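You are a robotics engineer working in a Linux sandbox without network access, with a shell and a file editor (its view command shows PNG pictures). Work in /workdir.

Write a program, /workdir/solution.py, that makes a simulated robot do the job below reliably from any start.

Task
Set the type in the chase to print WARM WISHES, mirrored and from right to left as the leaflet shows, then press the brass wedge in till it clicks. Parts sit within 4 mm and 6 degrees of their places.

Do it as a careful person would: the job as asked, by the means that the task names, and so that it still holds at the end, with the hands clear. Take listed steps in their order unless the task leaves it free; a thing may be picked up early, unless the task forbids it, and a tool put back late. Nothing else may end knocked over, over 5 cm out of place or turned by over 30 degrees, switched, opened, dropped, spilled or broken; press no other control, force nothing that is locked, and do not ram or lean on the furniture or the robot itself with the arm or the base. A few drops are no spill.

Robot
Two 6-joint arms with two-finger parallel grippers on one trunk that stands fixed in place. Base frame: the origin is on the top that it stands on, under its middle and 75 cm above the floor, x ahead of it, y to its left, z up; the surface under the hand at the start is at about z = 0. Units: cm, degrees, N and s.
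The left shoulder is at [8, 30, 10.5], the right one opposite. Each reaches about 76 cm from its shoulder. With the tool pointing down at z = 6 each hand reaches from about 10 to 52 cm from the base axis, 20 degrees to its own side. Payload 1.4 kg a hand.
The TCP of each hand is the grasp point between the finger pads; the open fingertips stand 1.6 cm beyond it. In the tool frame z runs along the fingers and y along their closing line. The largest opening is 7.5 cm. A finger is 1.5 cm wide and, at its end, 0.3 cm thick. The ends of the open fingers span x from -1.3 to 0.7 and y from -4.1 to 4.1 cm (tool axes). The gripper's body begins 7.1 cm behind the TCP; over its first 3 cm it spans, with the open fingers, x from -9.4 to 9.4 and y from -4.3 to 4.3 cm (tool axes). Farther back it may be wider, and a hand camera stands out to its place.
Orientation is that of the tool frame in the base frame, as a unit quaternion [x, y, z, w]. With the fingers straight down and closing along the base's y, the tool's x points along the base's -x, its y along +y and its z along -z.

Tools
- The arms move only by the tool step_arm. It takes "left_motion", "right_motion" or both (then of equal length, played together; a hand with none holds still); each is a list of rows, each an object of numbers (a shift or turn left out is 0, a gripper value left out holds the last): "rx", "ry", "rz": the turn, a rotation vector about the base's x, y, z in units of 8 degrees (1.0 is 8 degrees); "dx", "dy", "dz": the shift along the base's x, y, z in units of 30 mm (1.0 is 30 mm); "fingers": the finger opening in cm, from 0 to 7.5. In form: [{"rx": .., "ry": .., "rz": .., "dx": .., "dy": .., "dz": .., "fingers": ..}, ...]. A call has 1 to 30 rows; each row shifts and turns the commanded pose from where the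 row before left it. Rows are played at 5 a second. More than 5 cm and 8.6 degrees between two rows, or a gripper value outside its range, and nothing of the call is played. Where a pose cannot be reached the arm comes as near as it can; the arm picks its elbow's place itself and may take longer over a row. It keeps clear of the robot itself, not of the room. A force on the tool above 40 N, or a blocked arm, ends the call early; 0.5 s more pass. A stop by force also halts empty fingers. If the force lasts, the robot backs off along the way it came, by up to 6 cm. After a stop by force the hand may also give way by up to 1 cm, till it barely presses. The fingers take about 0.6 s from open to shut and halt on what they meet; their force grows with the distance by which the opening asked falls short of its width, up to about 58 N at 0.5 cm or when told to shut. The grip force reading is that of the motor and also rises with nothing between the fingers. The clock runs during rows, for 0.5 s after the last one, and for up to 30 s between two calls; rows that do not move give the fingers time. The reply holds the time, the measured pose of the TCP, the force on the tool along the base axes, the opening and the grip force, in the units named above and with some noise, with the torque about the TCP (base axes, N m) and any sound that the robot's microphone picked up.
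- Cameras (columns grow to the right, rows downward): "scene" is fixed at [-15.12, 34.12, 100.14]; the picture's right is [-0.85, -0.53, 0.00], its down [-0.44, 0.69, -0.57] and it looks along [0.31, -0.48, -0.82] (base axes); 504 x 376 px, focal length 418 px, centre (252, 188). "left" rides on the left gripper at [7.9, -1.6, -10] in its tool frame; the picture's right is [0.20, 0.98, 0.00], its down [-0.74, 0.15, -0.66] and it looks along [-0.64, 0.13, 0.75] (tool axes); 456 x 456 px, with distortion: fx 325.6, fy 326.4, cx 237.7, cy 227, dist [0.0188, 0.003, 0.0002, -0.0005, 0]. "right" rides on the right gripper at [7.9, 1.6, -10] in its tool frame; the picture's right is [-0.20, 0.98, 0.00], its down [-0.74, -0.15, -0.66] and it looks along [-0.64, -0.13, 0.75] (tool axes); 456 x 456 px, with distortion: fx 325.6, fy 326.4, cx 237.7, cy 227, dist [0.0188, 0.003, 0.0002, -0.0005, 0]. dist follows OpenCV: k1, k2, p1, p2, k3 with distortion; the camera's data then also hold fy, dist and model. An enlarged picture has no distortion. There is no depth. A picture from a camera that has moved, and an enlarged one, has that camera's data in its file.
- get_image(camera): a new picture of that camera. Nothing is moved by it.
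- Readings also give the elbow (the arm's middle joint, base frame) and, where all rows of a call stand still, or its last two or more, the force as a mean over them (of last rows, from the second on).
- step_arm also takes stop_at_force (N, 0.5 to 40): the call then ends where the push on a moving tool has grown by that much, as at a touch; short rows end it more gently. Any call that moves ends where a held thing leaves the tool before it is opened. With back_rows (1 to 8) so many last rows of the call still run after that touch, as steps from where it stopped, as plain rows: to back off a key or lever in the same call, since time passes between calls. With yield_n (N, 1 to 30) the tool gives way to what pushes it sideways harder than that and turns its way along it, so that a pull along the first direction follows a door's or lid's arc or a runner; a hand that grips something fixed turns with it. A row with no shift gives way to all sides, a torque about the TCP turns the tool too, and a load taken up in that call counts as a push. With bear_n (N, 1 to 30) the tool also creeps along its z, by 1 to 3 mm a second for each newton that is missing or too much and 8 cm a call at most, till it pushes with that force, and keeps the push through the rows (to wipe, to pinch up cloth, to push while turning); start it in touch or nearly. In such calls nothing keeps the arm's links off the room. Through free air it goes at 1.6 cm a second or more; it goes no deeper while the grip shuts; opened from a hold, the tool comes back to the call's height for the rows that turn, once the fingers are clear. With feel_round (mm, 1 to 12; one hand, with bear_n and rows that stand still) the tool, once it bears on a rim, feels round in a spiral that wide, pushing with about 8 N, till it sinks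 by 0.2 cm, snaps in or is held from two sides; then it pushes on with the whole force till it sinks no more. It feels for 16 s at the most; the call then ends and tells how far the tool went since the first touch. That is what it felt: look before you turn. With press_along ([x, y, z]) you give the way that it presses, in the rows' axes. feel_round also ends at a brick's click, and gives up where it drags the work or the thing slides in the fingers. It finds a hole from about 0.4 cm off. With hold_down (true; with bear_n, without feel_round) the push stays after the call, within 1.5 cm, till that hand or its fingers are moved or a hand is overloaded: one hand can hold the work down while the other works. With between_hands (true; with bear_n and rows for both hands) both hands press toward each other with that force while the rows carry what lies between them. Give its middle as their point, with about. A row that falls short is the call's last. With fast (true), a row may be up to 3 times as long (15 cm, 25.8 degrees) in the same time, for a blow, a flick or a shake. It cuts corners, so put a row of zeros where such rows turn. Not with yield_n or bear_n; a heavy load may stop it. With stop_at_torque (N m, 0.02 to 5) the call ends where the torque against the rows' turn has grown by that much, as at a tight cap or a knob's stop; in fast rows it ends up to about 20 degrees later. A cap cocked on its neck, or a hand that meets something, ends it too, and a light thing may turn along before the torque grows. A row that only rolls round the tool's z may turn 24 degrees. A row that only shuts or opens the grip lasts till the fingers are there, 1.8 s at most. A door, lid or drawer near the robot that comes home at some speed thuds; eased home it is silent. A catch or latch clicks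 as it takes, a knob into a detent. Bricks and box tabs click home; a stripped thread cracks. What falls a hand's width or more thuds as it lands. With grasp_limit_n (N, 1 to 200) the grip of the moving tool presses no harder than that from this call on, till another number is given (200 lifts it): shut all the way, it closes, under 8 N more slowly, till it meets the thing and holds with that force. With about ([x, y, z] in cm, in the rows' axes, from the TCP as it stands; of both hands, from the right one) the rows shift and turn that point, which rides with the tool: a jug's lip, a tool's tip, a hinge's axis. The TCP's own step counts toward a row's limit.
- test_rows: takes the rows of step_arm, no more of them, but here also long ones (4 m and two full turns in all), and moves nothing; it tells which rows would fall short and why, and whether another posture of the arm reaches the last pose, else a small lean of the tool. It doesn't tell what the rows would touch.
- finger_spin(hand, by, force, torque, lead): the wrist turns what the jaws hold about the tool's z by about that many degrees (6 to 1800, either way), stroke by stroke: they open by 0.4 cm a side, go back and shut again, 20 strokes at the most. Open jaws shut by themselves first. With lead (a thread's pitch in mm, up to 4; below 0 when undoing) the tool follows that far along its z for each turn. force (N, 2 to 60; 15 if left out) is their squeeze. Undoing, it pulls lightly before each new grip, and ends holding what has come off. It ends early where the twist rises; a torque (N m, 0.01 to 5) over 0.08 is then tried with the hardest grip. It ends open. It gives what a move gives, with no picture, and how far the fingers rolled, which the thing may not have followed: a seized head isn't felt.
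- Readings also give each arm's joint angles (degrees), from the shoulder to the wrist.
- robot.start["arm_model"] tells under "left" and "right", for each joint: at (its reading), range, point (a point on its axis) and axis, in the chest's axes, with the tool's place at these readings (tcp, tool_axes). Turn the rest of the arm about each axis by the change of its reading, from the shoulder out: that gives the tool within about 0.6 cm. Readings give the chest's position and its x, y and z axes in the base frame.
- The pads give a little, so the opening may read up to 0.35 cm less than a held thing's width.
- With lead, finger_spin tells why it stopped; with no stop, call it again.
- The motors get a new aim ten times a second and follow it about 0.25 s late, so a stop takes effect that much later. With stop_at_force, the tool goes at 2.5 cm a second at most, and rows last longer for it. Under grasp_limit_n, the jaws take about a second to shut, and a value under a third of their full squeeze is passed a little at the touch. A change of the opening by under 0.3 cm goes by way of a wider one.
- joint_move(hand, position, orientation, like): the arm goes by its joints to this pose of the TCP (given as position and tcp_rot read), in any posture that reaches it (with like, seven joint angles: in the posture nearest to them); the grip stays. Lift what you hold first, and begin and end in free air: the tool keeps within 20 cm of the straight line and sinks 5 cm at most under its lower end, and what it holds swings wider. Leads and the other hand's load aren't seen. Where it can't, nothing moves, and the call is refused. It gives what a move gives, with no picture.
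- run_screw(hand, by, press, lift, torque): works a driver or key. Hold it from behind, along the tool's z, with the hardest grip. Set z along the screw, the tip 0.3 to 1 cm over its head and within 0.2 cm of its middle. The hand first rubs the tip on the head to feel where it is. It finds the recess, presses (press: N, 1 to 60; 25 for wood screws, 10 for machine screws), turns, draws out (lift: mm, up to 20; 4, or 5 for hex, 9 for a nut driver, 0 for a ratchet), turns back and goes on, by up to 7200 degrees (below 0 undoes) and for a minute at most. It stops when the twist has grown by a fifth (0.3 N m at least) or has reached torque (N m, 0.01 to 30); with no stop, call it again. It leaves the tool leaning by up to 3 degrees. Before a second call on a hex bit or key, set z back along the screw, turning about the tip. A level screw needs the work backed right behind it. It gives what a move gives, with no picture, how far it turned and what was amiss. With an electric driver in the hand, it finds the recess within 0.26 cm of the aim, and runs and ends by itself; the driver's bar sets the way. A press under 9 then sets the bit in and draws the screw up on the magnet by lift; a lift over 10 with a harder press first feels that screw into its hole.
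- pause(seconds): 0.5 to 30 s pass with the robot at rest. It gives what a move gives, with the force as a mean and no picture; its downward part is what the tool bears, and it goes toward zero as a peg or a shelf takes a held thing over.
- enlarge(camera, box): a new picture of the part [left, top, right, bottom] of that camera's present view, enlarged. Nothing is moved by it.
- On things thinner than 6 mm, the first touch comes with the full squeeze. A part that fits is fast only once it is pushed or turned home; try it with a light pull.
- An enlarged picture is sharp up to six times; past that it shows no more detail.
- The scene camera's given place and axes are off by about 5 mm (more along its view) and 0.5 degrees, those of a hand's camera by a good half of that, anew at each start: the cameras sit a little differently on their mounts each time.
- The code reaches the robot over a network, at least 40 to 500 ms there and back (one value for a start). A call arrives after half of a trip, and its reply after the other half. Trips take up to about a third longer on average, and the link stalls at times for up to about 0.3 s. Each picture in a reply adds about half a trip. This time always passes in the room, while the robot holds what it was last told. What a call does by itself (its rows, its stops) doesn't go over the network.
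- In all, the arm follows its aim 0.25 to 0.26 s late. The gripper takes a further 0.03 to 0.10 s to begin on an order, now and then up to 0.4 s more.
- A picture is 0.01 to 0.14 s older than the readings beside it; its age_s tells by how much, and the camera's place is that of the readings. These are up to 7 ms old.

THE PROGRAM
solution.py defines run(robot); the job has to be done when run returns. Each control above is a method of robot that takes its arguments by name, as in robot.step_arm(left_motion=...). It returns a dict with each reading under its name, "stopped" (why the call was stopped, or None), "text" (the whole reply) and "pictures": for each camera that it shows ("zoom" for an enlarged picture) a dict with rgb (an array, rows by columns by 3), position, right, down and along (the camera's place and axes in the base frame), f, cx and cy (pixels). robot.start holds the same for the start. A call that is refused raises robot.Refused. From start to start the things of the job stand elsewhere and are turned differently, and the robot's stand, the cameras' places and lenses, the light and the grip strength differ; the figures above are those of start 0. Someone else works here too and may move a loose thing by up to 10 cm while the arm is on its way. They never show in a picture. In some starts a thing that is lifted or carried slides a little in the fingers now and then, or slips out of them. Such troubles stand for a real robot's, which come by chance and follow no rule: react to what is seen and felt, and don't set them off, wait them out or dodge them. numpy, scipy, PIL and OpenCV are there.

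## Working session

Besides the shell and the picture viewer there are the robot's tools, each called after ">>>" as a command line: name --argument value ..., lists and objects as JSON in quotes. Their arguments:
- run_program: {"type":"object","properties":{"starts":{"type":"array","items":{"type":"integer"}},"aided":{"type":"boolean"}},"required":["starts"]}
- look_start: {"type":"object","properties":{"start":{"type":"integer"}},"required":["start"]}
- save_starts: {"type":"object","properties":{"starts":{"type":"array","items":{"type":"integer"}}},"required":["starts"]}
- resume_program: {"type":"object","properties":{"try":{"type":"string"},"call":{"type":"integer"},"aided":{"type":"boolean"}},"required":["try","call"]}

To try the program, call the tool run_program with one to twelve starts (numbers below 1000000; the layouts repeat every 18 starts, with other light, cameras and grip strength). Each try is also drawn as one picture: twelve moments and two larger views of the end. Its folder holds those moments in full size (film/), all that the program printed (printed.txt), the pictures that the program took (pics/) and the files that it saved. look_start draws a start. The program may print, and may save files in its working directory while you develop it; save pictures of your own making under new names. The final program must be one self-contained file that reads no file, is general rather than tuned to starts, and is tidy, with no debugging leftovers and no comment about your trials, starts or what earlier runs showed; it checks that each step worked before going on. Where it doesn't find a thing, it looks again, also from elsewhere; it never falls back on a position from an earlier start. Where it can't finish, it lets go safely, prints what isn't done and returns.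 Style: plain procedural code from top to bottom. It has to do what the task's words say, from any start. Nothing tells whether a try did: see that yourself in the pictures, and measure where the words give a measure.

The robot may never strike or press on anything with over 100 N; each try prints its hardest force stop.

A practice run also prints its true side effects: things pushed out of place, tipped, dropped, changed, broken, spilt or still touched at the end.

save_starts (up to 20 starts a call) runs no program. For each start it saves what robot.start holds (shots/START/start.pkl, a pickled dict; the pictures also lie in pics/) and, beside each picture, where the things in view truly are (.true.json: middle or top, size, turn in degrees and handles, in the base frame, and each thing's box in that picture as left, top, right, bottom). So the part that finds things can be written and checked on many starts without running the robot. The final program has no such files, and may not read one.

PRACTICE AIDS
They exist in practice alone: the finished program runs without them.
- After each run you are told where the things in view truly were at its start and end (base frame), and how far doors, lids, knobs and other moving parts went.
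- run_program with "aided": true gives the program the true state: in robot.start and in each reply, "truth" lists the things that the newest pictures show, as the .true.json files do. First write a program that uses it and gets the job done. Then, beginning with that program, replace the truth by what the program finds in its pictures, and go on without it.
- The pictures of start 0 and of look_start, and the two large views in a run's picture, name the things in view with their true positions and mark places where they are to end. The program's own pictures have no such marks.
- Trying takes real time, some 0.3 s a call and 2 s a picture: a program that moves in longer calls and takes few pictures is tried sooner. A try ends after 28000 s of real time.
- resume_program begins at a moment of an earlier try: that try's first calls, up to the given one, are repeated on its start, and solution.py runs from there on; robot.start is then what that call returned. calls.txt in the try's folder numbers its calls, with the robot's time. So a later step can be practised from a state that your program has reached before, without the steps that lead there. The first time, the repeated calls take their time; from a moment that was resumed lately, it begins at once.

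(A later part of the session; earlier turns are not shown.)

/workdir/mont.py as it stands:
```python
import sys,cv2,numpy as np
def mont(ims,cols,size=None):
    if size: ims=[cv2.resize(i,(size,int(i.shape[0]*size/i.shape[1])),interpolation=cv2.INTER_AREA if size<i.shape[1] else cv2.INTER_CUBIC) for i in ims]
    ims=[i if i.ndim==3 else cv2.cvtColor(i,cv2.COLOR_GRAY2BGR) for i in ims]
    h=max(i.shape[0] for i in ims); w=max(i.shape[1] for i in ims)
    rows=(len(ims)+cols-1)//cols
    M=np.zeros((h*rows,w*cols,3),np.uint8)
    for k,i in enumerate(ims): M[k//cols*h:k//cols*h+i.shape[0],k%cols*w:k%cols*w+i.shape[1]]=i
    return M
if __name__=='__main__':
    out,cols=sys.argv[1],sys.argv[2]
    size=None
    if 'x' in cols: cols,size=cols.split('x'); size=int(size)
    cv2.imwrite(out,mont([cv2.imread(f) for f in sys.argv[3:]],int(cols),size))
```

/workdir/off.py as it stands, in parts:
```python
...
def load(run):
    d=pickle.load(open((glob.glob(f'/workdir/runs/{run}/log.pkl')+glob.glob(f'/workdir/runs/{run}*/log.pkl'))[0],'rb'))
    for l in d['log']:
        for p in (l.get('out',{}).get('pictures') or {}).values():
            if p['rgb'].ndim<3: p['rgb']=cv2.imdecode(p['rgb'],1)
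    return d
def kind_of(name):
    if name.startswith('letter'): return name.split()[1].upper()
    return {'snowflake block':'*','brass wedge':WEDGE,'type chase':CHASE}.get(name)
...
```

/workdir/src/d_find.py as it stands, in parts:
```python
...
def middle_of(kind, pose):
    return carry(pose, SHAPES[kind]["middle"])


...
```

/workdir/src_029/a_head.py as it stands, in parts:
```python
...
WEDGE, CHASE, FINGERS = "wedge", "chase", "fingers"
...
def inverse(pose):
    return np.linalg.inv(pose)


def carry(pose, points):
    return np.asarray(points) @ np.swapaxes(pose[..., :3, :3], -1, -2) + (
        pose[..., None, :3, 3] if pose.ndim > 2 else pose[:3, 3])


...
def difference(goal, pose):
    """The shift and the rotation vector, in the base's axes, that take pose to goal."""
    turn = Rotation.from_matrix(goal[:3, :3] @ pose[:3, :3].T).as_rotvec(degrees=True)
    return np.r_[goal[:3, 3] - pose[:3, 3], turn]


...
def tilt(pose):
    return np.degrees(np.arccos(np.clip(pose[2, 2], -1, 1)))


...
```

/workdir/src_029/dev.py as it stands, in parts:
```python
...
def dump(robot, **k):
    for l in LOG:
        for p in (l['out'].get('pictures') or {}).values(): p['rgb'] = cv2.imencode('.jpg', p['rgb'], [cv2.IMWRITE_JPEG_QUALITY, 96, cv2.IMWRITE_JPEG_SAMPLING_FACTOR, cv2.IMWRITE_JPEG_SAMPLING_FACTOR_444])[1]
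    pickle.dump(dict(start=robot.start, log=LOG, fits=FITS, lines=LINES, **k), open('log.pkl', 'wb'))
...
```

```bash
cd /workdir && sed -n 308,372p runs/030_start99/out.txt | cut -c1-170; echo; sed -n 304,362p runs/030_start110/out.txt | cut -c1-170
```

```text
===== I 343 left 36  cam 1.0 face 0 [53.34  6.46  0.81] True 397
   sight I sight 1.00 body 0.81 ink 0.49 like 0.82 score 5.62 tan 0.85 brass 0.00 [-0.04 -0.18  0.3   1.05  0.33  1.29]
   sight I sight 1.00 body 0.80 ink 0.50 like 0.49 score 5.50 tan 0.89 brass 0.00 [0.15 0.22 0.05 2.85 0.9  1.51]
   at [-0.06 -0.04  0.03  0.09  0.17 -0.06]
   closed 2.48 57.8
   load sight 0.74 body 0.81 ink 0.00 score 4.18 [ 0.09 -0.02  0.14  0.72 17.13 -0.57] True
   chase 2 sight 0.61 body 0.72 ink 0.44 score 26.03 [ 0.62 -0.78  0.43 -1.62 -1.52  0.5 ]
   rolls [62.85 49.67 66.23 53.59 68.76] [0.21 0.76 0.71 0.8  0.76] [2.27 2.14 2.4  2.27]
      steer [ 0.07  0.44  0.56 16.92  0.5  -0.22] [ 5. -7. -0.]
      steer [-0.15 -0.14  0.33  0.14 -0.53  0.11] [-5.  3. -1.]
   load sight 0.74 body 0.81 ink 0.00 score 4.18 [-0.01 -0.    0.    0.31  0.14 -0.37] False
   chase 0.25 sight 0.55 body 0.65 ink 0.30 score 19.84 [ 0.42  0.19 -0.13 -0.31 -0.21  0.24]
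      steer [-0.55 -0.28  1.62 -0.04 -0.2  -0.19] [-5.  3. -1.]
      steer [-0.15 -0.16 -0.08 -0.61  0.42 -0.01] [-2.  2.  2.]
      steer [-0.15 -0.24  0.74 -0.61  0.42 -0.01] [-2.  2.  2.]
      steer [ 0.15  0.24  0.25  0.21 -0.41  0.24] [-5.  4.  1.]
      steer [ 0.02 -0.02  0.04  0.31 -0.07 -0.21] [-1.  1.  0.]
      follow -0.44 [ 0.02 -0.02  0.04  0.31 -0.07 -0.21] [-1.  1.  0.]
      follow -0.29 [ 0.07 -0.15 -0.13  0.19  0.15 -0.31] [-1.  3.  0.]
      follow -0.1 [-0.01 -0.24 -0.04  0.11  0.22 -0.35] [-2.  2.  1.]
      follow -0.07 [ 0.02 -0.49  0.07 -0.1   0.29 -0.47] [-2.  2.  0.]
      follow -0.1 [ 0.1  -0.78  0.05 -1.79  0.01 -0.91] [-0. -0.  0.]
      follow -0.05 [ 0.13 -0.73  0.11 -1.55 -0.33 -1.06] [ 2. -3.  1.]
      follow 0.02 [ 0.13 -0.66  0.01 -1.71 -0.16 -1.05] [-1.  1.  1.]
      follow 0.03 [ 0.09 -0.47 -0.17 -1.05 -0.21 -1.07] [ 1. -2.  1.]
   load sight 0.60 body 0.78 ink 0.00 score 3.00 [ 0.01 -0.   -0.04  0.23 -0.1  -0.35] False
   chase 0.25 sight 0.51 body 0.65 ink 0.00 score 13.96 [ 0.15 -0.14  0.03  0.15  0.15 -0.27]
      led [-0.2  -0.03  0.06 -0.44 -0.46 -0.32] [ 2. -2. -0.]
      steer [-0.2  -0.03 -0.19 -0.44 -0.46 -0.32] [ 2. -2. -0.]
      steer [-1.4  -0.03 -0.24 -0.44 -0.46 -0.32] [ 2. -2. -0.]
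      steer [-0.53 -0.04  0.02 -0.2   0.45  0.35] [-3.  5.  0.]
      steer [-0.39 -0.1  -0.17 -0.19  0.88  0.54] [-3.  5.  1.]
      steer [-0.31 -0.1  -0.22 -0.41  0.96  0.43] [-4.  8.  2.]
   load sight 0.60 body 0.70 ink 0.00 score 2.25 [ 0.01 -0.01 -0.04  0.26 -0.14 -0.42] False
   chase 0.2 sight 0.45 body 0.65 ink 0.00 score 13.52 [ 0.08 -0.1   0.02 -0.2  -0.18 -0.12]
      steer [-0.38 -0.02 -0.24 -0.27  1.1   0.58] [-4.  8.  2.]
      steer [-0.33 -0.03 -0.25 -0.36  0.74  0.35] [-6. 11.  2.]
      steer [-0.31 -0.03 -0.22 -0.47  0.57  0.2 ] [-2.  5.  3.]
      steer [-0.3  -0.05 -0.21 -0.44  0.6   0.13] [-2.  8.  2.]
   load sight 0.60 body 0.80 ink 0.00 score 3.24 [ 0.01 -0.01 -0.04  0.19 -0.08 -0.35] False
   chase 0.2 sight 0.45 body 0.66 ink 0.00 score 14.60 [ 0.04 -0.04  0.04  0.07 -0.07 -0.06]
      steer [-0.35 -0.02 -0.24 -0.41  0.73  0.2 ] [-2.  8.  2.]
      steer [-0.29 -0.01 -0.24 -0.3   0.48  0.16] [-1.  8.  4.]
      steer [-0.27  0.01 -0.21 -0.27  0.51  0.27] [-0.  7.  4.]
      steer [-0.24 -0.02 -0.23 -0.08  0.62  0.09] [-5. 15.  2.]
   load sight 0.60 body 0.75 ink 0.00 score 2.74 [ 0.01 -0.01 -0.04  0.31 -0.14 -0.52] False
   chase 0.2 sight 0.44 body 0.66 ink 0.00 score 14.57 [ 0.04  0.01  0.05 -0.01 -0.08  0.01]
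      steer [-0.63 -0.04 -0.17 -0.28  0.65  0.08] [-5. 15.  2.]
      steer [-0.55 -0.04 -0.13 -0.88  1.2   0.24] [0. 5. 6.]
      steer [-0.44 -0.04 -0.17 -0.77  1.01  0.38] [-1. 11.  7.]
      steer [-0.09 -0.04  0.03 -0.77  1.01  0.38] [-1. 11.  7.]
      final [-0.09 -0.04  0.03 -0.77  1.01  0.38] [-1. 11.  7.]
   chase 0.4 sight 0.36 body 0.76 ink 0.17 score 12.72 [-0.11  0.05  0.1   0.25  0.78  0.35]
   set failed
   examine unsure I [ 32.42 -19.92   1.26] 3.4165738351543373 0
   chase 3 sight 0.60 body 0.60 ink 0.66 score 17.20 [-0.3  -0.78  0.45 -1.48 -1.36 -0.93]
   examine unsure wedge [ 33.4  -35.8    0.54] 5.00915380431027 0
   search [ 25.5 -15.    0. ]
   search [ 14.5 -36.5   0. ]
   search [ 41.  -46.5   0. ]
   search [17. 36.  0.]
   search [ 43.5 -19.5   0. ]
   search [53. 30.  0.]
   search [35. 38.  0.]
   search [10.5 39.   0. ]

===== I 424 right 26  cam -1.0 face 0 [ 44.23 -17.65   1.1 ] True 581
   sight I sight 1.00 body 0.83 ink 0.52 like 0.83 score 6.16 tan 0.82 brass 0.00 [ 0.23 -0.35  0.27 -0.32 -1.89 -1.58]
   sight I sight 1.00 body 0.78 ink 0.51 like 0.81 score 5.20 tan 0.86 brass 0.00 [ 0.18  0.03 -0.18  1.    0.89  1.86]
   at [ 0.01  0.06  0.09 -0.1   0.16 -0.15]
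   closed 2.49 59.0
   load sight 0.77 body 0.69 ink 0.58 score 3.03 [-0.01 -0.02 -0.08  0.39 -0.04 -0.21] False
   chase 2 sight 0.56 body 0.67 ink 0.50 score 16.19 [-0.01 -0.04  0.23  0.22  0.33  0.09]
   rolls [27.37 33.7  26.25 31.97 26.8 ] [0.18 0.7  0.69 0.75 0.73] [ 1.2  -0.5   1.   -0.09]
      steer [ 0.03  0.2   1.15 16.93 -0.17 -0.11] [3. 1. 1.]
      steer [-0.11  0.02 -0.21  0.26  0.16  0.08] [-2. -3. -2.]
   load sight 0.77 body 0.67 ink 0.65 score 3.12 [-0.   -0.03 -0.08  0.49  0.82 -0.32] False
   chase 0.25 sight 0.29 body 0.61 ink 0.00 score 11.11 [-0.14  0.19 -0.07  0.24  0.14  0.16]
      steer [ 0.02 -0.11  1.   -0.11  0.85 -0.27] [-2. -3. -2.]
      steer [-0.01  0.05  0.21 -0.01  0.27 -0.16] [0. 0. 1.]
      steer [-0.01 -0.03  1.03 -0.01  0.27 -0.16] [0. 0. 1.]
      steer [ 0.03  0.01 -0.01  0.   -0.35 -0.17] [1. 1. 1.]
      follow -0.41 [ 0.03  0.01 -0.01  0.   -0.35 -0.17] [1. 1. 1.]
      follow -0.2 [-0.05 -0.06 -0.1  -0.02 -0.35 -0.17] [ 0. -1.  1.]
      follow -0.12 [-0.17 -0.26 -0.13 -0.4  -0.24 -0.16] [-0. -3. -1.]
      follow -0.11 [-0.14 -0.53 -0.06 -1.11 -0.03 -0.24] [-0. -2. -2.]
      follow -0.06 [-0.1  -0.74  0.21 -2.14 -0.09 -0.48] [ 4. -0.  3.]
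      follow -0.09 [-0.04 -0.77  0.07 -2.43 -0.38 -0.56] [ 0. -1.  2.]
      follow -0.06 [-0.03 -0.74 -0.02 -2.03 -0.29 -0.82] [-1. -0.  0.]
      follow -0.04 [ 0.01 -0.54 -0.16 -1.32 -0.52 -0.88] [ 1.  1. -0.]
   load sight 0.72 body 0.80 ink 0.00 score 3.88 [ 0.38 -0.05 -0.41  0.55 25.61 -0.22] True
   chase 0.25 sight 0.47 body 0.61 ink 0.31 score 6.13 [ 0.08 -0.07  0.02  0.02 -0.21  0.08]
      led [-0.5  -0.01  0.32 -0.24 24.37 -0.82] [ 1.  2. -0.]
      steer [-0.5  -0.01  0.07 -0.24 24.37 -0.82] [ 1.  2. -0.]
   # 458 step_arm None ["right hand out of reach, approached as far as the arm can: row 4 (row 4: the arm would meet the robot's body; short by 0.1 cm and 5.0 degrees)"]
      steer [-1.34  0.06  0.01  0.4   9.64 -0.17] [ 1. -1.  1.]
      steer [-0.19  0.01 -0.03 -0.3   0.7  -0.24] [-0. -1.  2.]
      steer [-0.13 -0.01 -0.04 -0.43 -0.07  0.34] [-1. -2.  6.]
      steer [-0.06 -0.08 -0.05  0.    0.19  0.28] [-4. -0.  5.]
   load sight 0.67 body 0.69 ink 0.00 score 2.31 [-0.1  -0.04 -0.07 -0.24  0.09  0.27] False
   chase 0.2 sight 0.44 body 0.51 ink 0.00 score 0.75 [ 0.28 -0.2  -0.03 -0.25 -0.08 -0.47]
   chase 0.4 sight 0.42 body 0.51 ink 0.00 score 0.71 [ 0.3  -0.22 -0.01 -0.41 -0.2  -0.61]
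      steer [-0.41 -0.12  0.18  0.36  0.28  0.3 ] [-4. -0.  5.]
      steer [-0.2  -0.13  0.11 -0.3   0.38  0.36] [-14.  -3.  10.]
      steer [-0.09 -0.13  0.12 -0.73  0.62  0.16] [-15.  -1.  11.]
      steer [ 0.26 -0.13  0.32 -0.73  0.62  0.16] [-15.  -1.  11.]
      steer [ 0.48 -0.1   0.31  0.   -0.75  0.02] [-11.   1.  12.]
      steer [ 0.82 -0.04  0.32  0.26 -1.06 -0.24] [-13.   3.  14.]
      final [ 0.82 -0.04  0.32  0.26 -1.06 -0.24] [-13.   3.  14.]
   chase 0.4 sight 0.59 body 0.64 ink 0.34 score 13.03 [ 0.79  0.07  0.06 -0.08  0.2  -0.31]
   seat sight 1.00 body 0.51 ink 0.27 score -0.76 [ 0.06 -0.01  0.28 -1.69  3.   -0.23]
   set failed
   examine unsure I [ 27.55 -24.75   5.35] 7.164558468000756 0
   chase 3 sight 0.82 body 0.65 ink 0.68 score 33.95 [ 0.1  -0.    0.21  0.9  -0.27 -0.01]
   examine unsure wedge [ 27.06 -26.14   1.35] 4.575786301080309 1
   chase 3 sight 0.72 body 0.65 ink 0.77 score 28.97 [ 0.02 -0.05 -0.08 -0.96 -0.17 -0.44]
   examine unsure W [ 26.58 -26.06   0.88] 9.178481094256993 2
   chase 3 sight 0.73 body 0.62 ink 0.50 score 19.96 [-0.01 -0.17 -0.22 -0.21  0.93  0.55]
   examine unsure I [ 26.59 -26.31   1.5 ] 4.398913871627227 3
   chase 3 sight 0.75 body 0.64 ink 0.45 score 21.73 [ 0.19  0.18  0.2   0.14  0.3  -0.17]
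   no plan I [ 26.69 -26.05   1.48]
   search [ 17.5 -33.5   0. ]
   no plan I [ 26.69 -26.05   1.48]
   search [ 31.5 -14.    0. ]
   no plan I [ 26.69 -26.05   1.48]
```

```bash
cd /workdir && cat ov.py | head -30; python - <<'EOF'
from off import *
for run,lo,hi in (('030_start99',343,440),('030_start110',424,480)):
    d=load(run)
    print(run,[(F['n'],F['kind'][:1]) for F in d['fits'] if lo<=F['n']<=hi and F['kind']!='chase'])
    print([l['n'] for l in d['log'] if lo<=l['n']<=hi and l['out'].get('pictures')])
EOF
```

```text
from off import *
d=load(sys.argv[1]); job=job_of(d['start']); L={l['n']:l for l in d['log']}
for h in HANDS: job[h]=d['job'][h]
ns=sorted({f['n'] for f in d['fits']})
if len(sys.argv)<3: print([(n,''.join(sorted({f['kind'][0] for f in d['fits'] if f['n']==n}))) for n in ns]); sys.exit()
ims=[]; k=float(sys.argv[4]) if len(sys.argv)>4 else 1
for n in eval(sys.argv[2]):
    set_line(job,[l for m,l in d['lines'] if m<n][-1]); v=view_in(job,L[n]); im=bright(v['rgb'],k); F=[f for f in d['fits'] if f['n']==n and f['res']]
    for kind in {f['kind'] for f in F}:
        f=max([f for f in F if f['kind']==kind],key=lambda f:f['res']['score']); v['pose']=f['cam']
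        draw(im,v if kind==CHASE else {**v,'clear':np.ones_like(v['clear'])},kind,f['res']['pose'],(255,0,0) if kind==CHASE else (0,255,0),k,f['others'])
    cv2.putText(im,str(n),(3,24),0,.9,(255,255,0),2); ims.append(im)
show(ims,int(sys.argv[3]))
030_start99 [(358, 'I'), (358, 'I'), (366, 'I'), (366, 'I'), (378, 'I'), (378, 'I'), (382, 'I'), (382, 'I'), (386, 'I'), (386, 'I'), (390, 'I'), (390, 'I'), (396, 'I')]
[343, 348, 350, 358, 366, 378, 382, 386, 390, 396, 398, 401, 403, 405, 407, 409, 410, 413, 414, 416, 418, 424, 428, 429, 431, 434, 435, 438]
030_start110 [(438, 'I'), (438, 'I'), (446, 'I'), (446, 'I'), (457, 'I'), (457, 'I'), (462, 'I'), (462, 'I'), (470, 'I')]
[424, 429, 432, 438, 446, 457, 462, 470, 472, 474, 476, 479]
```

```bash
cd /workdir && python ov.py 030_start99 "[358,378,390,396,398,401]" 3 1 && cp pics/a.png pics/b.png && python ov.py 030_start110 "[438,446,457,462,470,474]" 3 1
```

```text
(no output)
```

View /workdir/pics/b.png

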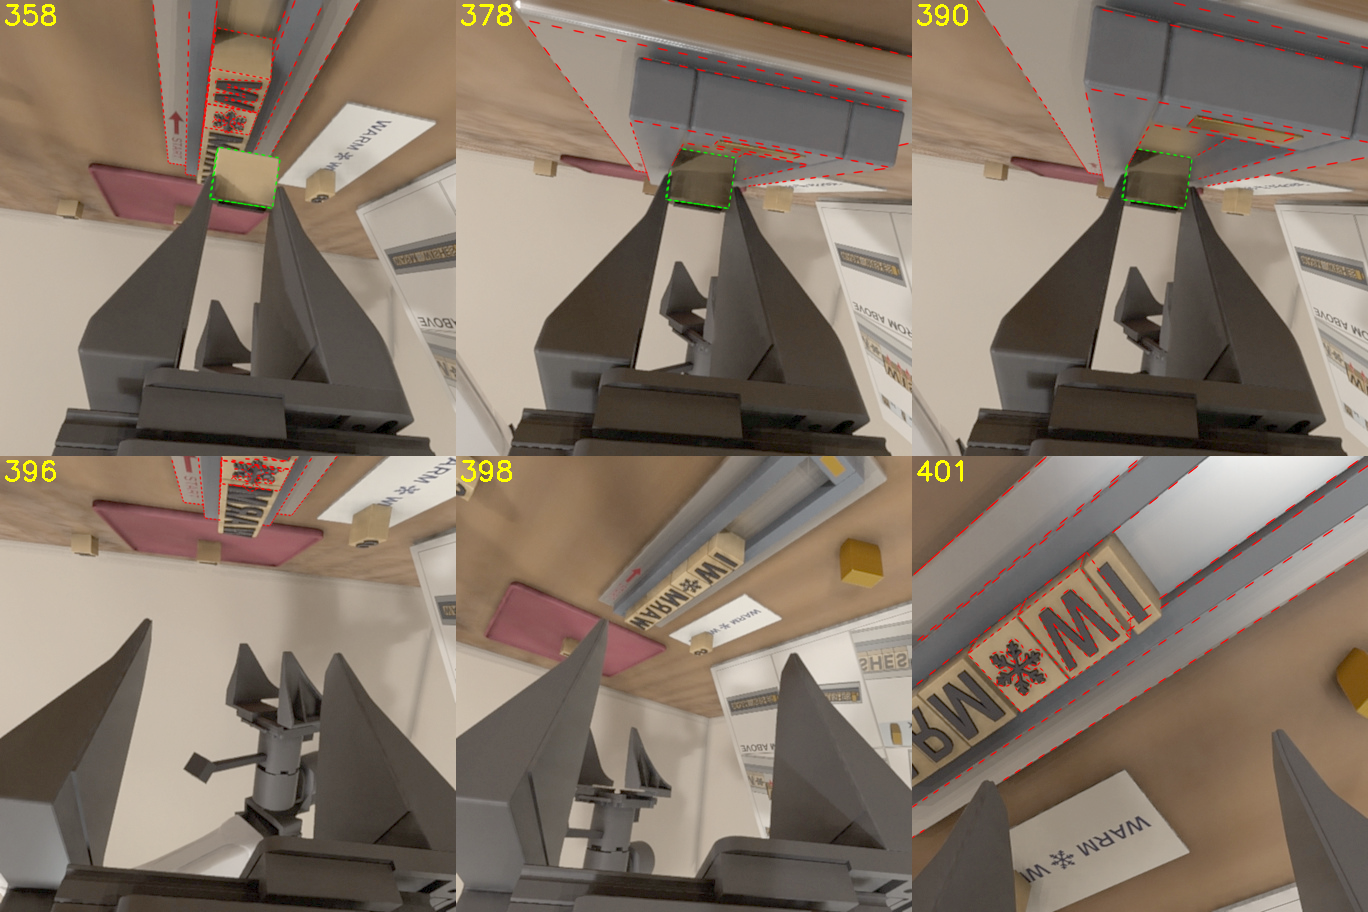

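View /workdir/pics/a.png

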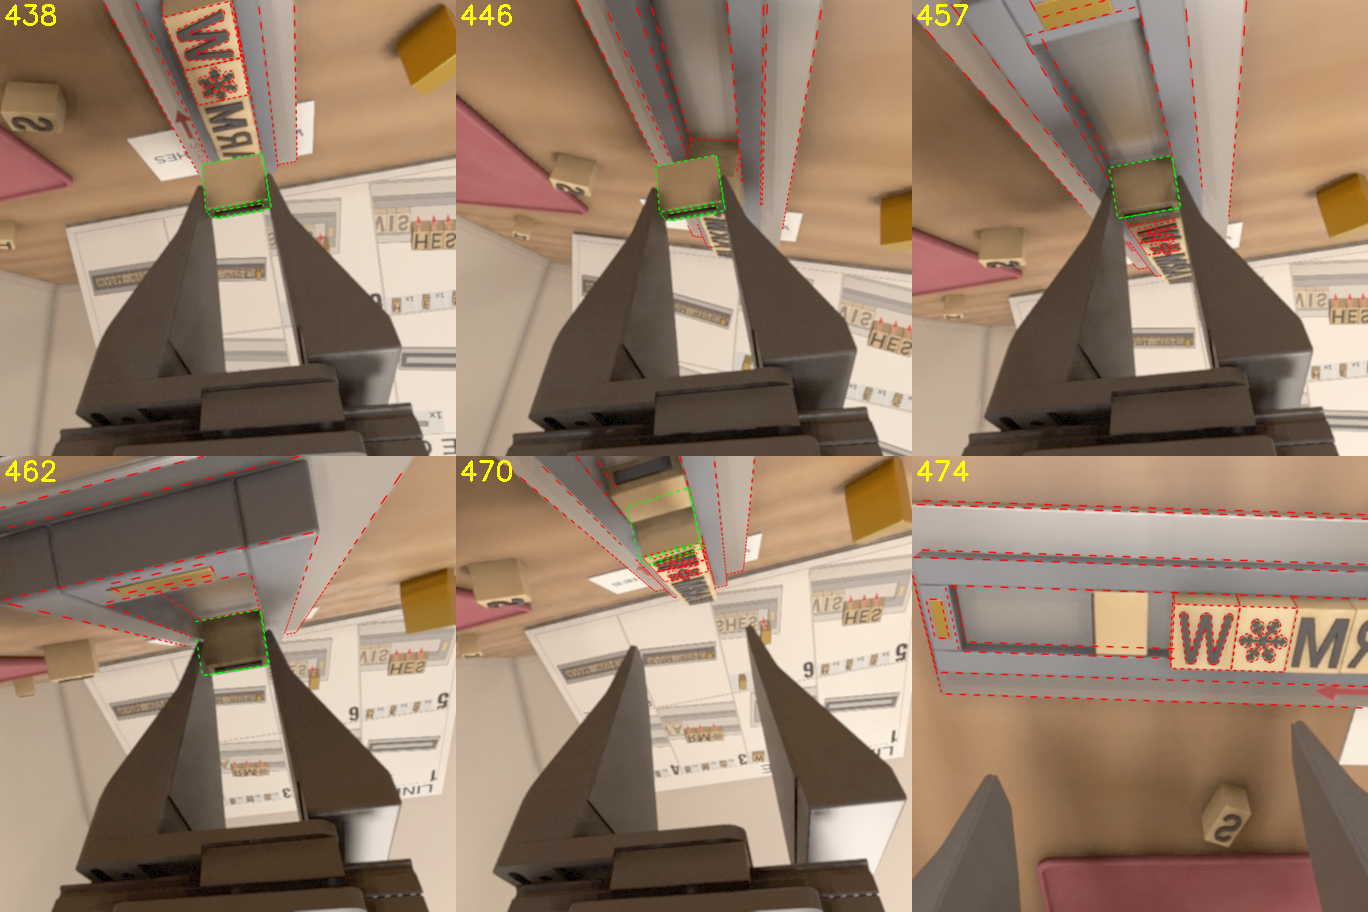

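```bash
cd /workdir && cat > t53.py <<'EOF'
from off import *
rows=[]
for run in sorted(glob.glob('runs/02[3-9]_start*')+glob.glob('runs/030_start*')):
    try: d=pickle.load(open(run+'/log.pkl','rb'))
    except Exception as e: continue
    L={l['n']:l for l in d['log']}
    F=[f for f in d['fits'] if f['kind']!=CHASE and abs(f['spread'][1]-0.08)<1e-6 and abs(f['spread'][3]-1.2)<1e-6]
    for a,b in zip(F[::2],F[1::2]):
        if a['n']!=b['n'] or not b['res']: continue
        k=a['kind']; T=[x for x in L[a['n']]['out'].get('truth') or [] if kind_of(x['name'])==k]
        if not T: continue
        p=middle_of(k,a['prior']); t=min(T,key=lambda x:np.linalg.norm(x['centre']-p))
        ra,rb=a['res'],b['res']
        dl=difference(inverse(a['axes'])@rb['pose'],inverse(a['axes'])@a['prior']); dm=carry(inverse(a['axes']),middle_of(k,rb['pose']))
        rows.append(dict(run=run[5:],n=a['n'],k=k,a=ra,b=rb,dl=dl,dm=dm,t=t,prior=a['prior'],cam=a['cam'],axes=a['axes'],pic=list(L[a['n']]['out']['pictures'].values())[0]))
pickle.dump(rows,open('loads.pkl','wb'))
print(len(rows))
for r in rows:
    a,b=r['a'],r['b']
    if a is None or b['score']>a['score']+1:
        print(r['run'],r['n'],r['k'][:1],'as %.2f %.2f %.1f'%(a['body'],a['ink'],a['score']) if a else None,'slid %.2f %.2f %.1f'%(b['body'],b['ink'],b['score']),r['dm'][[0,2]],'%.0f'%r['dl'][4],'tilt prior %.0f slid %.0f true %s'%(tilt(r['prior']),tilt(b['pose']),r['t']['tilt']))
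B=np.array([r['a']['body'] for r in rows if r['a'] and r['b']['score']<=r['a']['score']+1]); print(np.percentile(B,[0,1,5,25,50]))
EOF
python t53.py
```

```text
2461
023_start43 655 w as 0.65 0.00 1.8 slid 0.76 0.00 3.0 [ 0.38 -0.38] 5 tilt prior 1 slid 5 true 1
023_start45 187 M as 0.69 0.49 1.6 slid 0.80 0.00 2.8 [0.18 0.09] 19 tilt prior 2 slid 17 true 3
023_start45 192 M as 0.67 0.00 1.6 slid 0.81 0.00 2.9 [ 0.03 -0.19] -4 tilt prior 1 slid 4 true 19
023_start45 310 W as 0.61 0.24 -1.9 slid 0.59 0.00 1.4 [-0.45 -0.35] 20 tilt prior 0 slid 21 true 2
023_start45 331 W as 0.40 0.00 -1.3 slid 0.72 0.38 0.7 [0.7  0.78] -10 tilt prior 6 slid 16 true 24
023_start45 335 W as 0.72 0.49 3.9 slid 0.87 0.54 7.1 [ 0.1  -0.11] -8 tilt prior 18 slid 20 true 18
023_start45 371 I as 0.64 0.45 1.7 slid 0.74 0.00 3.3 [ 0.06 -0.13] 16 tilt prior 0 slid 16 true 1
023_start45 379 I as 0.74 0.00 3.3 slid 0.83 0.00 4.3 [-0.25  0.3 ] 1 tilt prior 17 slid 17 true 24
023_start45 504 H as 0.58 0.59 1.8 slid 0.72 0.61 3.2 [ 0.15 -0.06] 9 tilt prior 1 slid 9 true 0
023_start45 646 w as 0.76 0.00 3.0 slid 0.88 0.00 4.1 [ 0.12 -0.17] 4 tilt prior 1 slid 3 true 1
023_start46 296 * as 0.73 0.44 1.7 slid 0.85 0.49 3.2 [-0.11  0.07] 3 tilt prior 2 slid 1 true 1
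023_start46 704 w as 0.47 0.00 -0.4 slid 0.90 0.00 6.5 [-0.19 -0.19] 0 tilt prior 17 slid 17 true 16
023_start47 362 I as 0.67 0.78 3.4 slid 0.83 0.78 4.5 [ 0.17 -0.16] 6 tilt prior 1 slid 6 true 1
023_start47 421 S as 0.70 0.83 5.0 slid 0.86 0.81 6.0 [-0.01 -0.04] 4 tilt prior 2 slid 3 true 2
023_start47 557 S as 0.64 0.69 3.1 slid 0.76 0.72 4.6 [ 0.1  -0.42] 5 tilt prior 2 slid 3 true 1
023_start47 617 w as 0.73 0.00 2.1 slid 0.88 0.00 3.5 [ 0.13 -0.2 ] 6 tilt prior 2 slid 8 true 3
026_start14 191 R as 0.65 0.75 4.9 slid 0.73 0.79 6.2 [-0.19  0.13] 3 tilt prior 1 slid 3 true 0
026_start14 459 I as 0.61 0.85 3.1 slid 0.75 0.82 4.3 [-0.03  0.1 ] 6 tilt prior 0 slid 6 true 1
026_start14 464 I as 0.50 0.88 2.3 slid 0.76 0.82 4.2 [ 0.45 -0.3 ] 14 tilt prior 0 slid 14 true 6
026_start14 882 S as 0.84 0.70 6.5 slid 0.89 0.74 7.6 [-0.08  0.04] 4 tilt prior 16 slid 17 true 16
026_start36 147 A as 0.67 0.38 0.5 slid 0.78 0.53 2.7 [-0.31 -0.03] 1 tilt prior 2 slid 1 true 1
026_start36 180 R as 0.76 0.00 3.9 slid 0.82 0.00 4.9 [-0.15 -0.12] 9 tilt prior 0 slid 9 true 3
026_start36 427 I as 0.72 0.80 3.8 slid 0.88 0.80 5.4 [ 0.13 -0.14] 5 tilt prior 0 slid 5 true 1
026_start36 660 w as 0.83 0.00 3.6 slid 0.93 0.00 4.7 [ 0.17 -0.44] 3 tilt prior 2 slid 1 true 0
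026_start40 84 A as 0.82 0.59 5.5 slid 0.88 0.63 6.8 [-0.27  0.38] 1 tilt prior 1 slid 2 true 0
026_start40 408 I as 0.81 0.55 4.5 slid 0.88 0.63 5.8 [-0.26  0.09] 5 tilt prior 18 slid 18 true 18
026_start40 438 I as 0.47 0.69 1.1 slid 0.70 0.61 2.2 [-0.04  0.04] -7 tilt prior 1 slid 7 true 3
026_start40 667 S as 0.62 0.58 2.1 slid 0.66 0.67 3.2 [ 0.09 -0.16] 5 tilt prior 3 slid 3 true 2
026_start48 338 W as 0.76 0.58 4.4 slid 0.82 0.60 6.6 [-0.1  -0.12] 2 tilt prior 2 slid 1 true 2
026_start5 269 R as 0.74 0.63 4.3 slid 0.83 0.62 5.3 [-0.23  0.28] 2 tilt prior 2 slid 1 true 2
026_start5 790 w as 0.79 0.00 3.2 slid 0.87 0.00 5.2 [-0.25  0.31] 2 tilt prior 14 slid 16 true 15
026_start5 932 w as 0.79 0.00 2.8 slid 0.84 0.00 4.0 [-0.04  0.17] 5 tilt prior 1 slid 5 true 6
026_start51 317 W as 0.69 0.55 3.3 slid 0.77 0.55 4.8 [-0.05  0.09] 3 tilt prior 2 slid 1 true 2
026_start51 344 I as 0.60 0.56 1.7 slid 0.79 0.73 4.7 [-0.35  0.5 ] 6 tilt prior 1 slid 6 true 2
026_start53 603 E as 0.78 0.69 5.0 slid 0.83 0.75 6.0 [-0.3   0.22] 3 tilt prior 2 slid 1 true 1
026_start57 196 R as 0.64 0.63 3.2 slid 0.71 0.65 4.2 [-0.35  0.4 ] 3 tilt prior 1 slid 3 true 3
026_start57 720 H as 0.70 0.64 3.7 slid 0.79 0.66 4.8 [-0.04 -0.1 ] 1 tilt prior 1 slid 1 true 1
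026_start57 770 E as 0.81 0.49 3.6 slid 0.87 0.58 5.1 [-0.26  0.26] 4 tilt prior 1 slid 3 true 1
027_start56 241 M as 0.77 0.40 2.9 slid 0.80 0.00 5.0 [-0.18  0.56] 19 tilt prior 1 slid 18 true 3
027_start56 380 I as 0.73 0.68 3.9 slid 0.84 0.73 5.5 [0.04 0.04] 4 tilt prior 1 slid 3 true 1
027_start56 400 I as 0.60 0.61 1.9 slid 0.66 0.75 3.0 [ 0.19 -0.35] -5 tilt prior 0 slid 5 true 3
027_start56 405 I as 0.64 0.51 2.0 slid 0.74 0.60 3.7 [-0.23  0.39] -0 tilt prior 0 slid 1 true 3
027_start56 431 S as 0.36 0.13 -4.2 slid 0.81 0.66 4.9 [-0.25 -0.14] 1 tilt prior 0 slid 1 true 1
027_start56 621 E as 0.77 0.68 4.7 slid 0.85 0.71 5.9 [-0.5   0.13] 3 tilt prior 2 slid 1 true 2
027_start56 732 w as 0.87 0.00 3.5 slid 0.89 0.00 4.7 [-0.09 -0.1 ] -1 tilt prior 1 slid 1 true 1
027_start58 405 I as 0.75 0.83 5.2 slid 0.84 0.86 6.6 [-0.19  0.48] 3 tilt prior 1 slid 4 true 2
027_start58 433 I as 0.51 0.84 2.1 slid 0.60 0.92 3.1 [ 0.12 -0.07] 6 tilt prior 1 slid 5 true 3
027_start58 653 S as 0.69 0.77 4.7 slid 0.71 0.87 5.7 [-0.2   0.18] 2 tilt prior 16 slid 16 true 16
027_start59 132 A as 0.79 0.48 4.3 slid 0.84 0.54 5.6 [-0.14 -0.01] 5 tilt prior 2 slid 3 true 1
027_start59 676 w as 0.80 0.00 2.8 slid 0.83 0.00 4.1 [0.03 0.1 ] 3 tilt prior 3 slid 5 true 1
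027_start60 382 W as 0.45 0.28 -3.9 slid 0.83 0.46 4.5 [-0.17 -0.43] 2 tilt prior 0 slid 2 true 1
027_start60 404 W as 0.86 0.43 3.1 slid 0.81 0.55 4.6 [ 0.13 -0.06] -3 tilt prior 2 slid 5 true 3
027_start60 455 I as 0.75 0.74 3.7 slid 0.90 0.84 5.2 [-0.24  0.13] 6 tilt prior 1 slid 5 true 1
027_start60 716 w as 0.44 0.00 -0.8 slid 0.85 0.00 5.3 [-0.37 -0.13] 2 tilt prior 2 slid 4 true 3
027_start63 316 I as 0.57 0.61 1.8 slid 0.75 0.00 3.3 [ 0.05 -0.17] 16 tilt prior 0 slid 16 true 3
027_start63 458 H as 0.61 0.57 1.9 slid 0.70 0.61 3.2 [-0.08  0.02] 8 tilt prior 0 slid 9 true 2
027_start67 241 M as 0.60 0.44 0.2 slid 0.61 0.00 1.4 [-0.38 -0.13] 19 tilt prior 1 slid 18 true 0
027_start67 599 S as 0.69 0.28 1.0 slid 0.78 0.27 2.2 [ 0.28 -0.23] 4 tilt prior 0 slid 4 true 2
027_start67 669 w as 0.83 0.00 5.0 slid 0.90 0.00 6.0 [-0.05  0.24] -3 tilt prior 1 slid 2 true 0
027_start68 389 I as 0.75 0.80 4.7 slid 0.81 0.87 5.8 [-0.16  0.18] 2 tilt prior 1 slid 2 true 1
027_start68 550 E as 0.18 0.27 -5.2 slid 0.67 0.74 3.9 [-0.53 -0.03] 1 tilt prior 0 slid 1 true 0
027_start69 347 I as 0.72 0.71 3.7 slid 0.87 0.80 5.8 [-0.32  0.32] 6 tilt prior 1 slid 5 true 1
027_start69 462 H as 0.69 0.78 5.2 slid 0.80 0.77 6.3 [0.05 0.06] 4 tilt prior 2 slid 1 true 2
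028_start72 615 w as 0.82 0.00 3.4 slid 0.89 0.00 4.5 [ 0.31 -0.34] 3 tilt prior 2 slid 1 true 1
028_start73 143 R as 0.74 0.49 2.9 slid 0.86 0.49 4.3 [-0.17  0.23] 4 tilt prior 4 slid 1 true 2
028_start73 375 I as 0.79 0.83 5.8 slid 0.87 0.88 7.2 [-0.15  0.39] 2 tilt prior 0 slid 2 true 1
028_start73 394 I as 0.76 0.87 4.4 slid 0.90 0.88 6.0 [ 0.29 -0.31] 4 tilt prior 1 slid 5 true 1
028_start75 473 I as 0.71 0.53 3.1 slid 0.84 0.49 4.4 [-0.15  0.32] 2 tilt prior 18 slid 18 true 18
028_start75 485 I as 0.61 0.78 2.7 slid 0.75 0.77 3.9 [ 0.19 -0.16] 4 tilt prior 0 slid 4 true 2
028_start75 729 w as 0.55 0.00 0.9 slid 0.86 0.00 5.8 [0.27 0.47] 0 tilt prior 1 slid 1 true 2
028_start79 239 R as 0.79 0.50 4.2 slid 0.85 0.51 5.3 [ 0.02 -0.17] 3 tilt prior 1 slid 3 true 2
028_start79 484 I as 0.76 0.89 4.7 slid 0.91 0.84 5.8 [ 0.19 -0.09] 5 tilt prior 1 slid 4 true 0
028_start80 129 R as 0.78 0.67 5.2 slid 0.87 0.70 6.5 [-0.19  0.23] 3 tilt prior 18 slid 17 true 17
028_start80 239 M as 0.67 0.69 5.2 slid 0.79 0.67 6.2 [ 0.16 -0.1 ] 3 tilt prior 1 slid 3 true 1
028_start80 417 I as 0.67 0.84 3.3 slid 0.82 0.87 4.4 [-0.23  0.12] 5 tilt prior 1 slid 5 true 1
028_start80 665 S as 0.59 0.81 3.7 slid 0.75 0.79 5.0 [-0.06  0.03] 5 tilt prior 2 slid 4 true 2
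028_start80 668 S as 0.58 0.80 3.6 slid 0.75 0.79 4.8 [-0.18  0.08] -7 tilt prior 1 slid 7 true 4
028_start82 412 I as 0.53 0.02 -1.8 slid 0.86 0.77 5.7 [-0.18 -0.38] -0 tilt prior 0 slid 0 true 6
028_start82 508 H as 0.71 0.39 2.4 slid 0.83 0.00 5.0 [-0.    0.11] 12 tilt prior 1 slid 12 true 5
028_start83 55 W as 0.68 0.46 2.2 slid 0.78 0.44 3.4 [-0.11 -0.02] 3 tilt prior 2 slid 2 true 2
028_start83 548 w as 0.69 0.00 2.8 slid 0.83 0.00 4.5 [-0.05 -0.09] -5 tilt prior 1 slid 4 true 2
028_start83 587 w as 0.73 0.00 3.3 slid 0.85 0.00 5.1 [-0.05  0.15] 6 tilt prior 18 slid 19 true 19
028_start84 184 R as 0.72 0.72 5.4 slid 0.83 0.71 6.7 [-0.05  0.06] 2 tilt prior 18 slid 16 true 17
028_start84 577 E as 0.69 0.00 2.8 slid 0.86 0.00 5.2 [ 0.11 -0.13] 10 tilt prior 0 slid 10 true 2
029_start100 342 * as 0.76 0.42 1.8 slid 0.81 0.44 2.8 [ 0.02 -0.04] 4 tilt prior 3 slid 1 true 1
029_start100 525 S as 0.67 0.75 4.2 slid 0.84 0.76 6.0 [-0.    0.03] 5 tilt prior 2 slid 3 true 0
029_start90 132 R as 0.64 0.43 1.6 slid 0.79 0.00 4.3 [-0.16 -0.03] 5 tilt prior 1 slid 4 true 3
029_start90 420 W as 0.57 0.38 -0.9 slid 0.76 0.50 2.9 [-0.23 -0.1 ] 3 tilt prior 2 slid 1 true 1
029_start90 467 I as 0.62 0.62 1.7 slid 0.74 0.65 3.1 [ 0.27 -0.18] 2 tilt prior 1 slid 1 true 1
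029_start90 507 S as 0.53 0.80 3.2 slid 0.69 0.80 4.7 [ 0.07 -0.01] 5 tilt prior 1 slid 5 true 1
029_start91 399 I as 0.60 0.86 2.8 slid 0.88 0.88 5.0 [ 0.15 -0.15] 8 tilt prior 1 slid 7 true 1
029_start94 149 R as 0.73 0.59 3.8 slid 0.81 0.63 5.3 [-0.28  0.23] 3 tilt prior 0 slid 3 true 0
029_start94 443 I as 0.73 0.78 4.6 slid 0.83 0.85 6.4 [-0.25  0.42] 4 tilt prior 1 slid 5 true 2
029_start94 463 I as 0.58 0.87 2.9 slid 0.84 0.85 5.2 [ 0.26 -0.28] 5 tilt prior 0 slid 5 true 2
029_start95 956 S as 0.56 0.00 0.8 slid 0.73 0.00 2.7 [-0.31  0.28] -9 tilt prior 89 slid 90 true 92
029_start95 1042 w as 0.81 0.00 3.0 slid 0.89 0.00 4.6 [ 0.23 -0.01] 4 tilt prior 2 slid 3 true 3
029_start97 230 A as 0.79 0.71 6.1 slid 0.86 0.74 7.2 [-0.29  0.19] 2 tilt prior 17 slid 16 true 17
029_start97 302 R as 0.75 0.52 4.3 slid 0.85 0.52 5.7 [0.1 0.1] 4 tilt prior 3 slid 2 true 1
029_start97 846 w as 0.62 0.00 1.3 slid 0.88 0.00 3.5 [ 0.41 -0.35] 7 tilt prior 1 slid 6 true 3
029_start99 191 W as 0.73 0.63 5.5 slid 0.81 0.64 6.8 [-0.19 -0.16] 3 tilt prior 3 slid 0 true 3
029_start99 287 W as 0.72 0.64 5.7 slid 0.83 0.62 7.2 [0.02 0.04] 6 tilt prior 4 slid 3 true 1
029_start99 392 W as 0.77 0.62 6.0 slid 0.83 0.64 7.1 [-0.04 -0.14] 5 tilt prior 4 slid 1 true 1
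029_start99 676 W as 0.76 0.46 3.5 slid 0.90 0.48 5.8 [ 0.01 -0.27] 6 tilt prior 17 slid 17 true 17
030_start103 560 S as 0.66 0.38 1.5 slid 0.78 0.39 3.3 [ 0.3  -0.19] 2 tilt prior 0 slid 2 true 2
030_start105 356 I as 0.75 0.77 4.3 slid 0.86 0.87 6.2 [-0.3   0.31] 5 tilt prior 1 slid 5 true 1
030_start105 721 w as 0.64 0.00 1.7 slid 0.83 0.00 3.5 [-0.01  0.28] -4 tilt prior 3 slid 4 true 3
030_start110 229 R as 0.80 0.60 4.9 slid 0.81 0.70 6.1 [-0.18  0.47] 4 tilt prior 2 slid 3 true 1
030_start110 277 M as 0.61 0.00 1.9 slid 0.86 0.00 6.0 [-0.02  0.36] 11 tilt prior 1 slid 11 true 2
030_start110 457 I as 0.59 0.40 0.9 slid 0.80 0.00 3.9 [-0.02 -0.09] 26 tilt prior 1 slid 25 true 1
030_start112 286 * as 0.83 0.44 3.8 slid 0.79 0.51 4.9 [-0.27  0.22] 4 tilt prior 1 slid 4 true 1
030_start112 385 I as 0.77 0.84 5.5 slid 0.85 0.87 6.7 [-0.1   0.41] 3 tilt prior 0 slid 4 true 2
030_start112 409 I as 0.55 0.72 1.8 slid 0.68 0.86 3.8 [ 0.3 -0.3] 7 tilt prior 2 slid 5 true 4
030_start112 656 S as 0.65 0.66 3.1 slid 0.76 0.66 4.2 [ 0.23 -0.15] 6 tilt prior 3 slid 2 true 2
030_start113 245 R as 0.76 0.65 4.8 slid 0.82 0.68 5.8 [-0.24  0.29] 2 tilt prior 16 slid 16 true 16
030_start114 58 W as 0.66 0.48 2.6 slid 0.85 0.44 4.7 [-0.16 -0.01] 3 tilt prior 3 slid 3 true 3
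030_start94 102 A as 0.71 0.58 3.3 slid 0.83 0.58 4.5 [ 0.14 -0.16] 4 tilt prior 2 slid 2 true 1
030_start94 389 W as 0.70 0.42 1.2 slid 0.68 0.51 2.4 [-0.04 -0.13] 4 tilt prior 2 slid 3 true 1
030_start94 413 I as 0.73 0.77 4.6 slid 0.79 0.84 5.7 [-0.21  0.33] 3 tilt prior 1 slid 4 true 2
030_start94 434 I as 0.65 0.84 3.3 slid 0.83 0.86 5.1 [ 0.19 -0.18] 4 tilt prior 1 slid 4 true 3
030_start94 484 S as 0.71 0.62 4.3 slid 0.83 0.65 6.1 [0.09 0.24] 4 tilt prior 1 slid 4 true 3
030_start94 504 S as 0.72 0.76 4.3 slid 0.82 0.73 5.5 [ 0.23 -0.28] 2 tilt prior 1 slid 3 true 2
030_start94 556 H as 0.80 0.55 4.0 slid 0.85 0.54 5.5 [ 0.15 -0.03] -1 tilt prior 3 slid 2 true 3
030_start94 670 S as 0.64 0.72 3.4 slid 0.82 0.71 5.3 [ 0.23 -0.08] 4 tilt prior 4 slid 2 true 2
030_start99 154 R as 0.65 0.44 1.1 slid 0.86 0.00 3.0 [0.06 0.23] 28 tilt prior 1 slid 26 true 1
030_start99 180 M as 0.64 0.43 1.5 slid 0.77 0.00 4.8 [0.13 0.72] 19 tilt prior 0 slid 19 true 1
030_start99 311 W as 0.83 0.38 3.6 slid 0.83 0.46 4.8 [-0.02  0.08] 4 tilt prior 17 slid 17 true 16
030_start99 325 W as 0.71 0.47 2.0 slid 0.80 0.49 3.6 [ 0.25 -0.27] -4 tilt prior 1 slid 4 true 3
030_start99 358 I as 0.67 0.46 2.3 slid 0.81 0.00 4.2 [-0.15  0.38] 17 tilt prior 0 slid 17 true 1
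[0.41 0.54 0.64 0.73 0.79]
```

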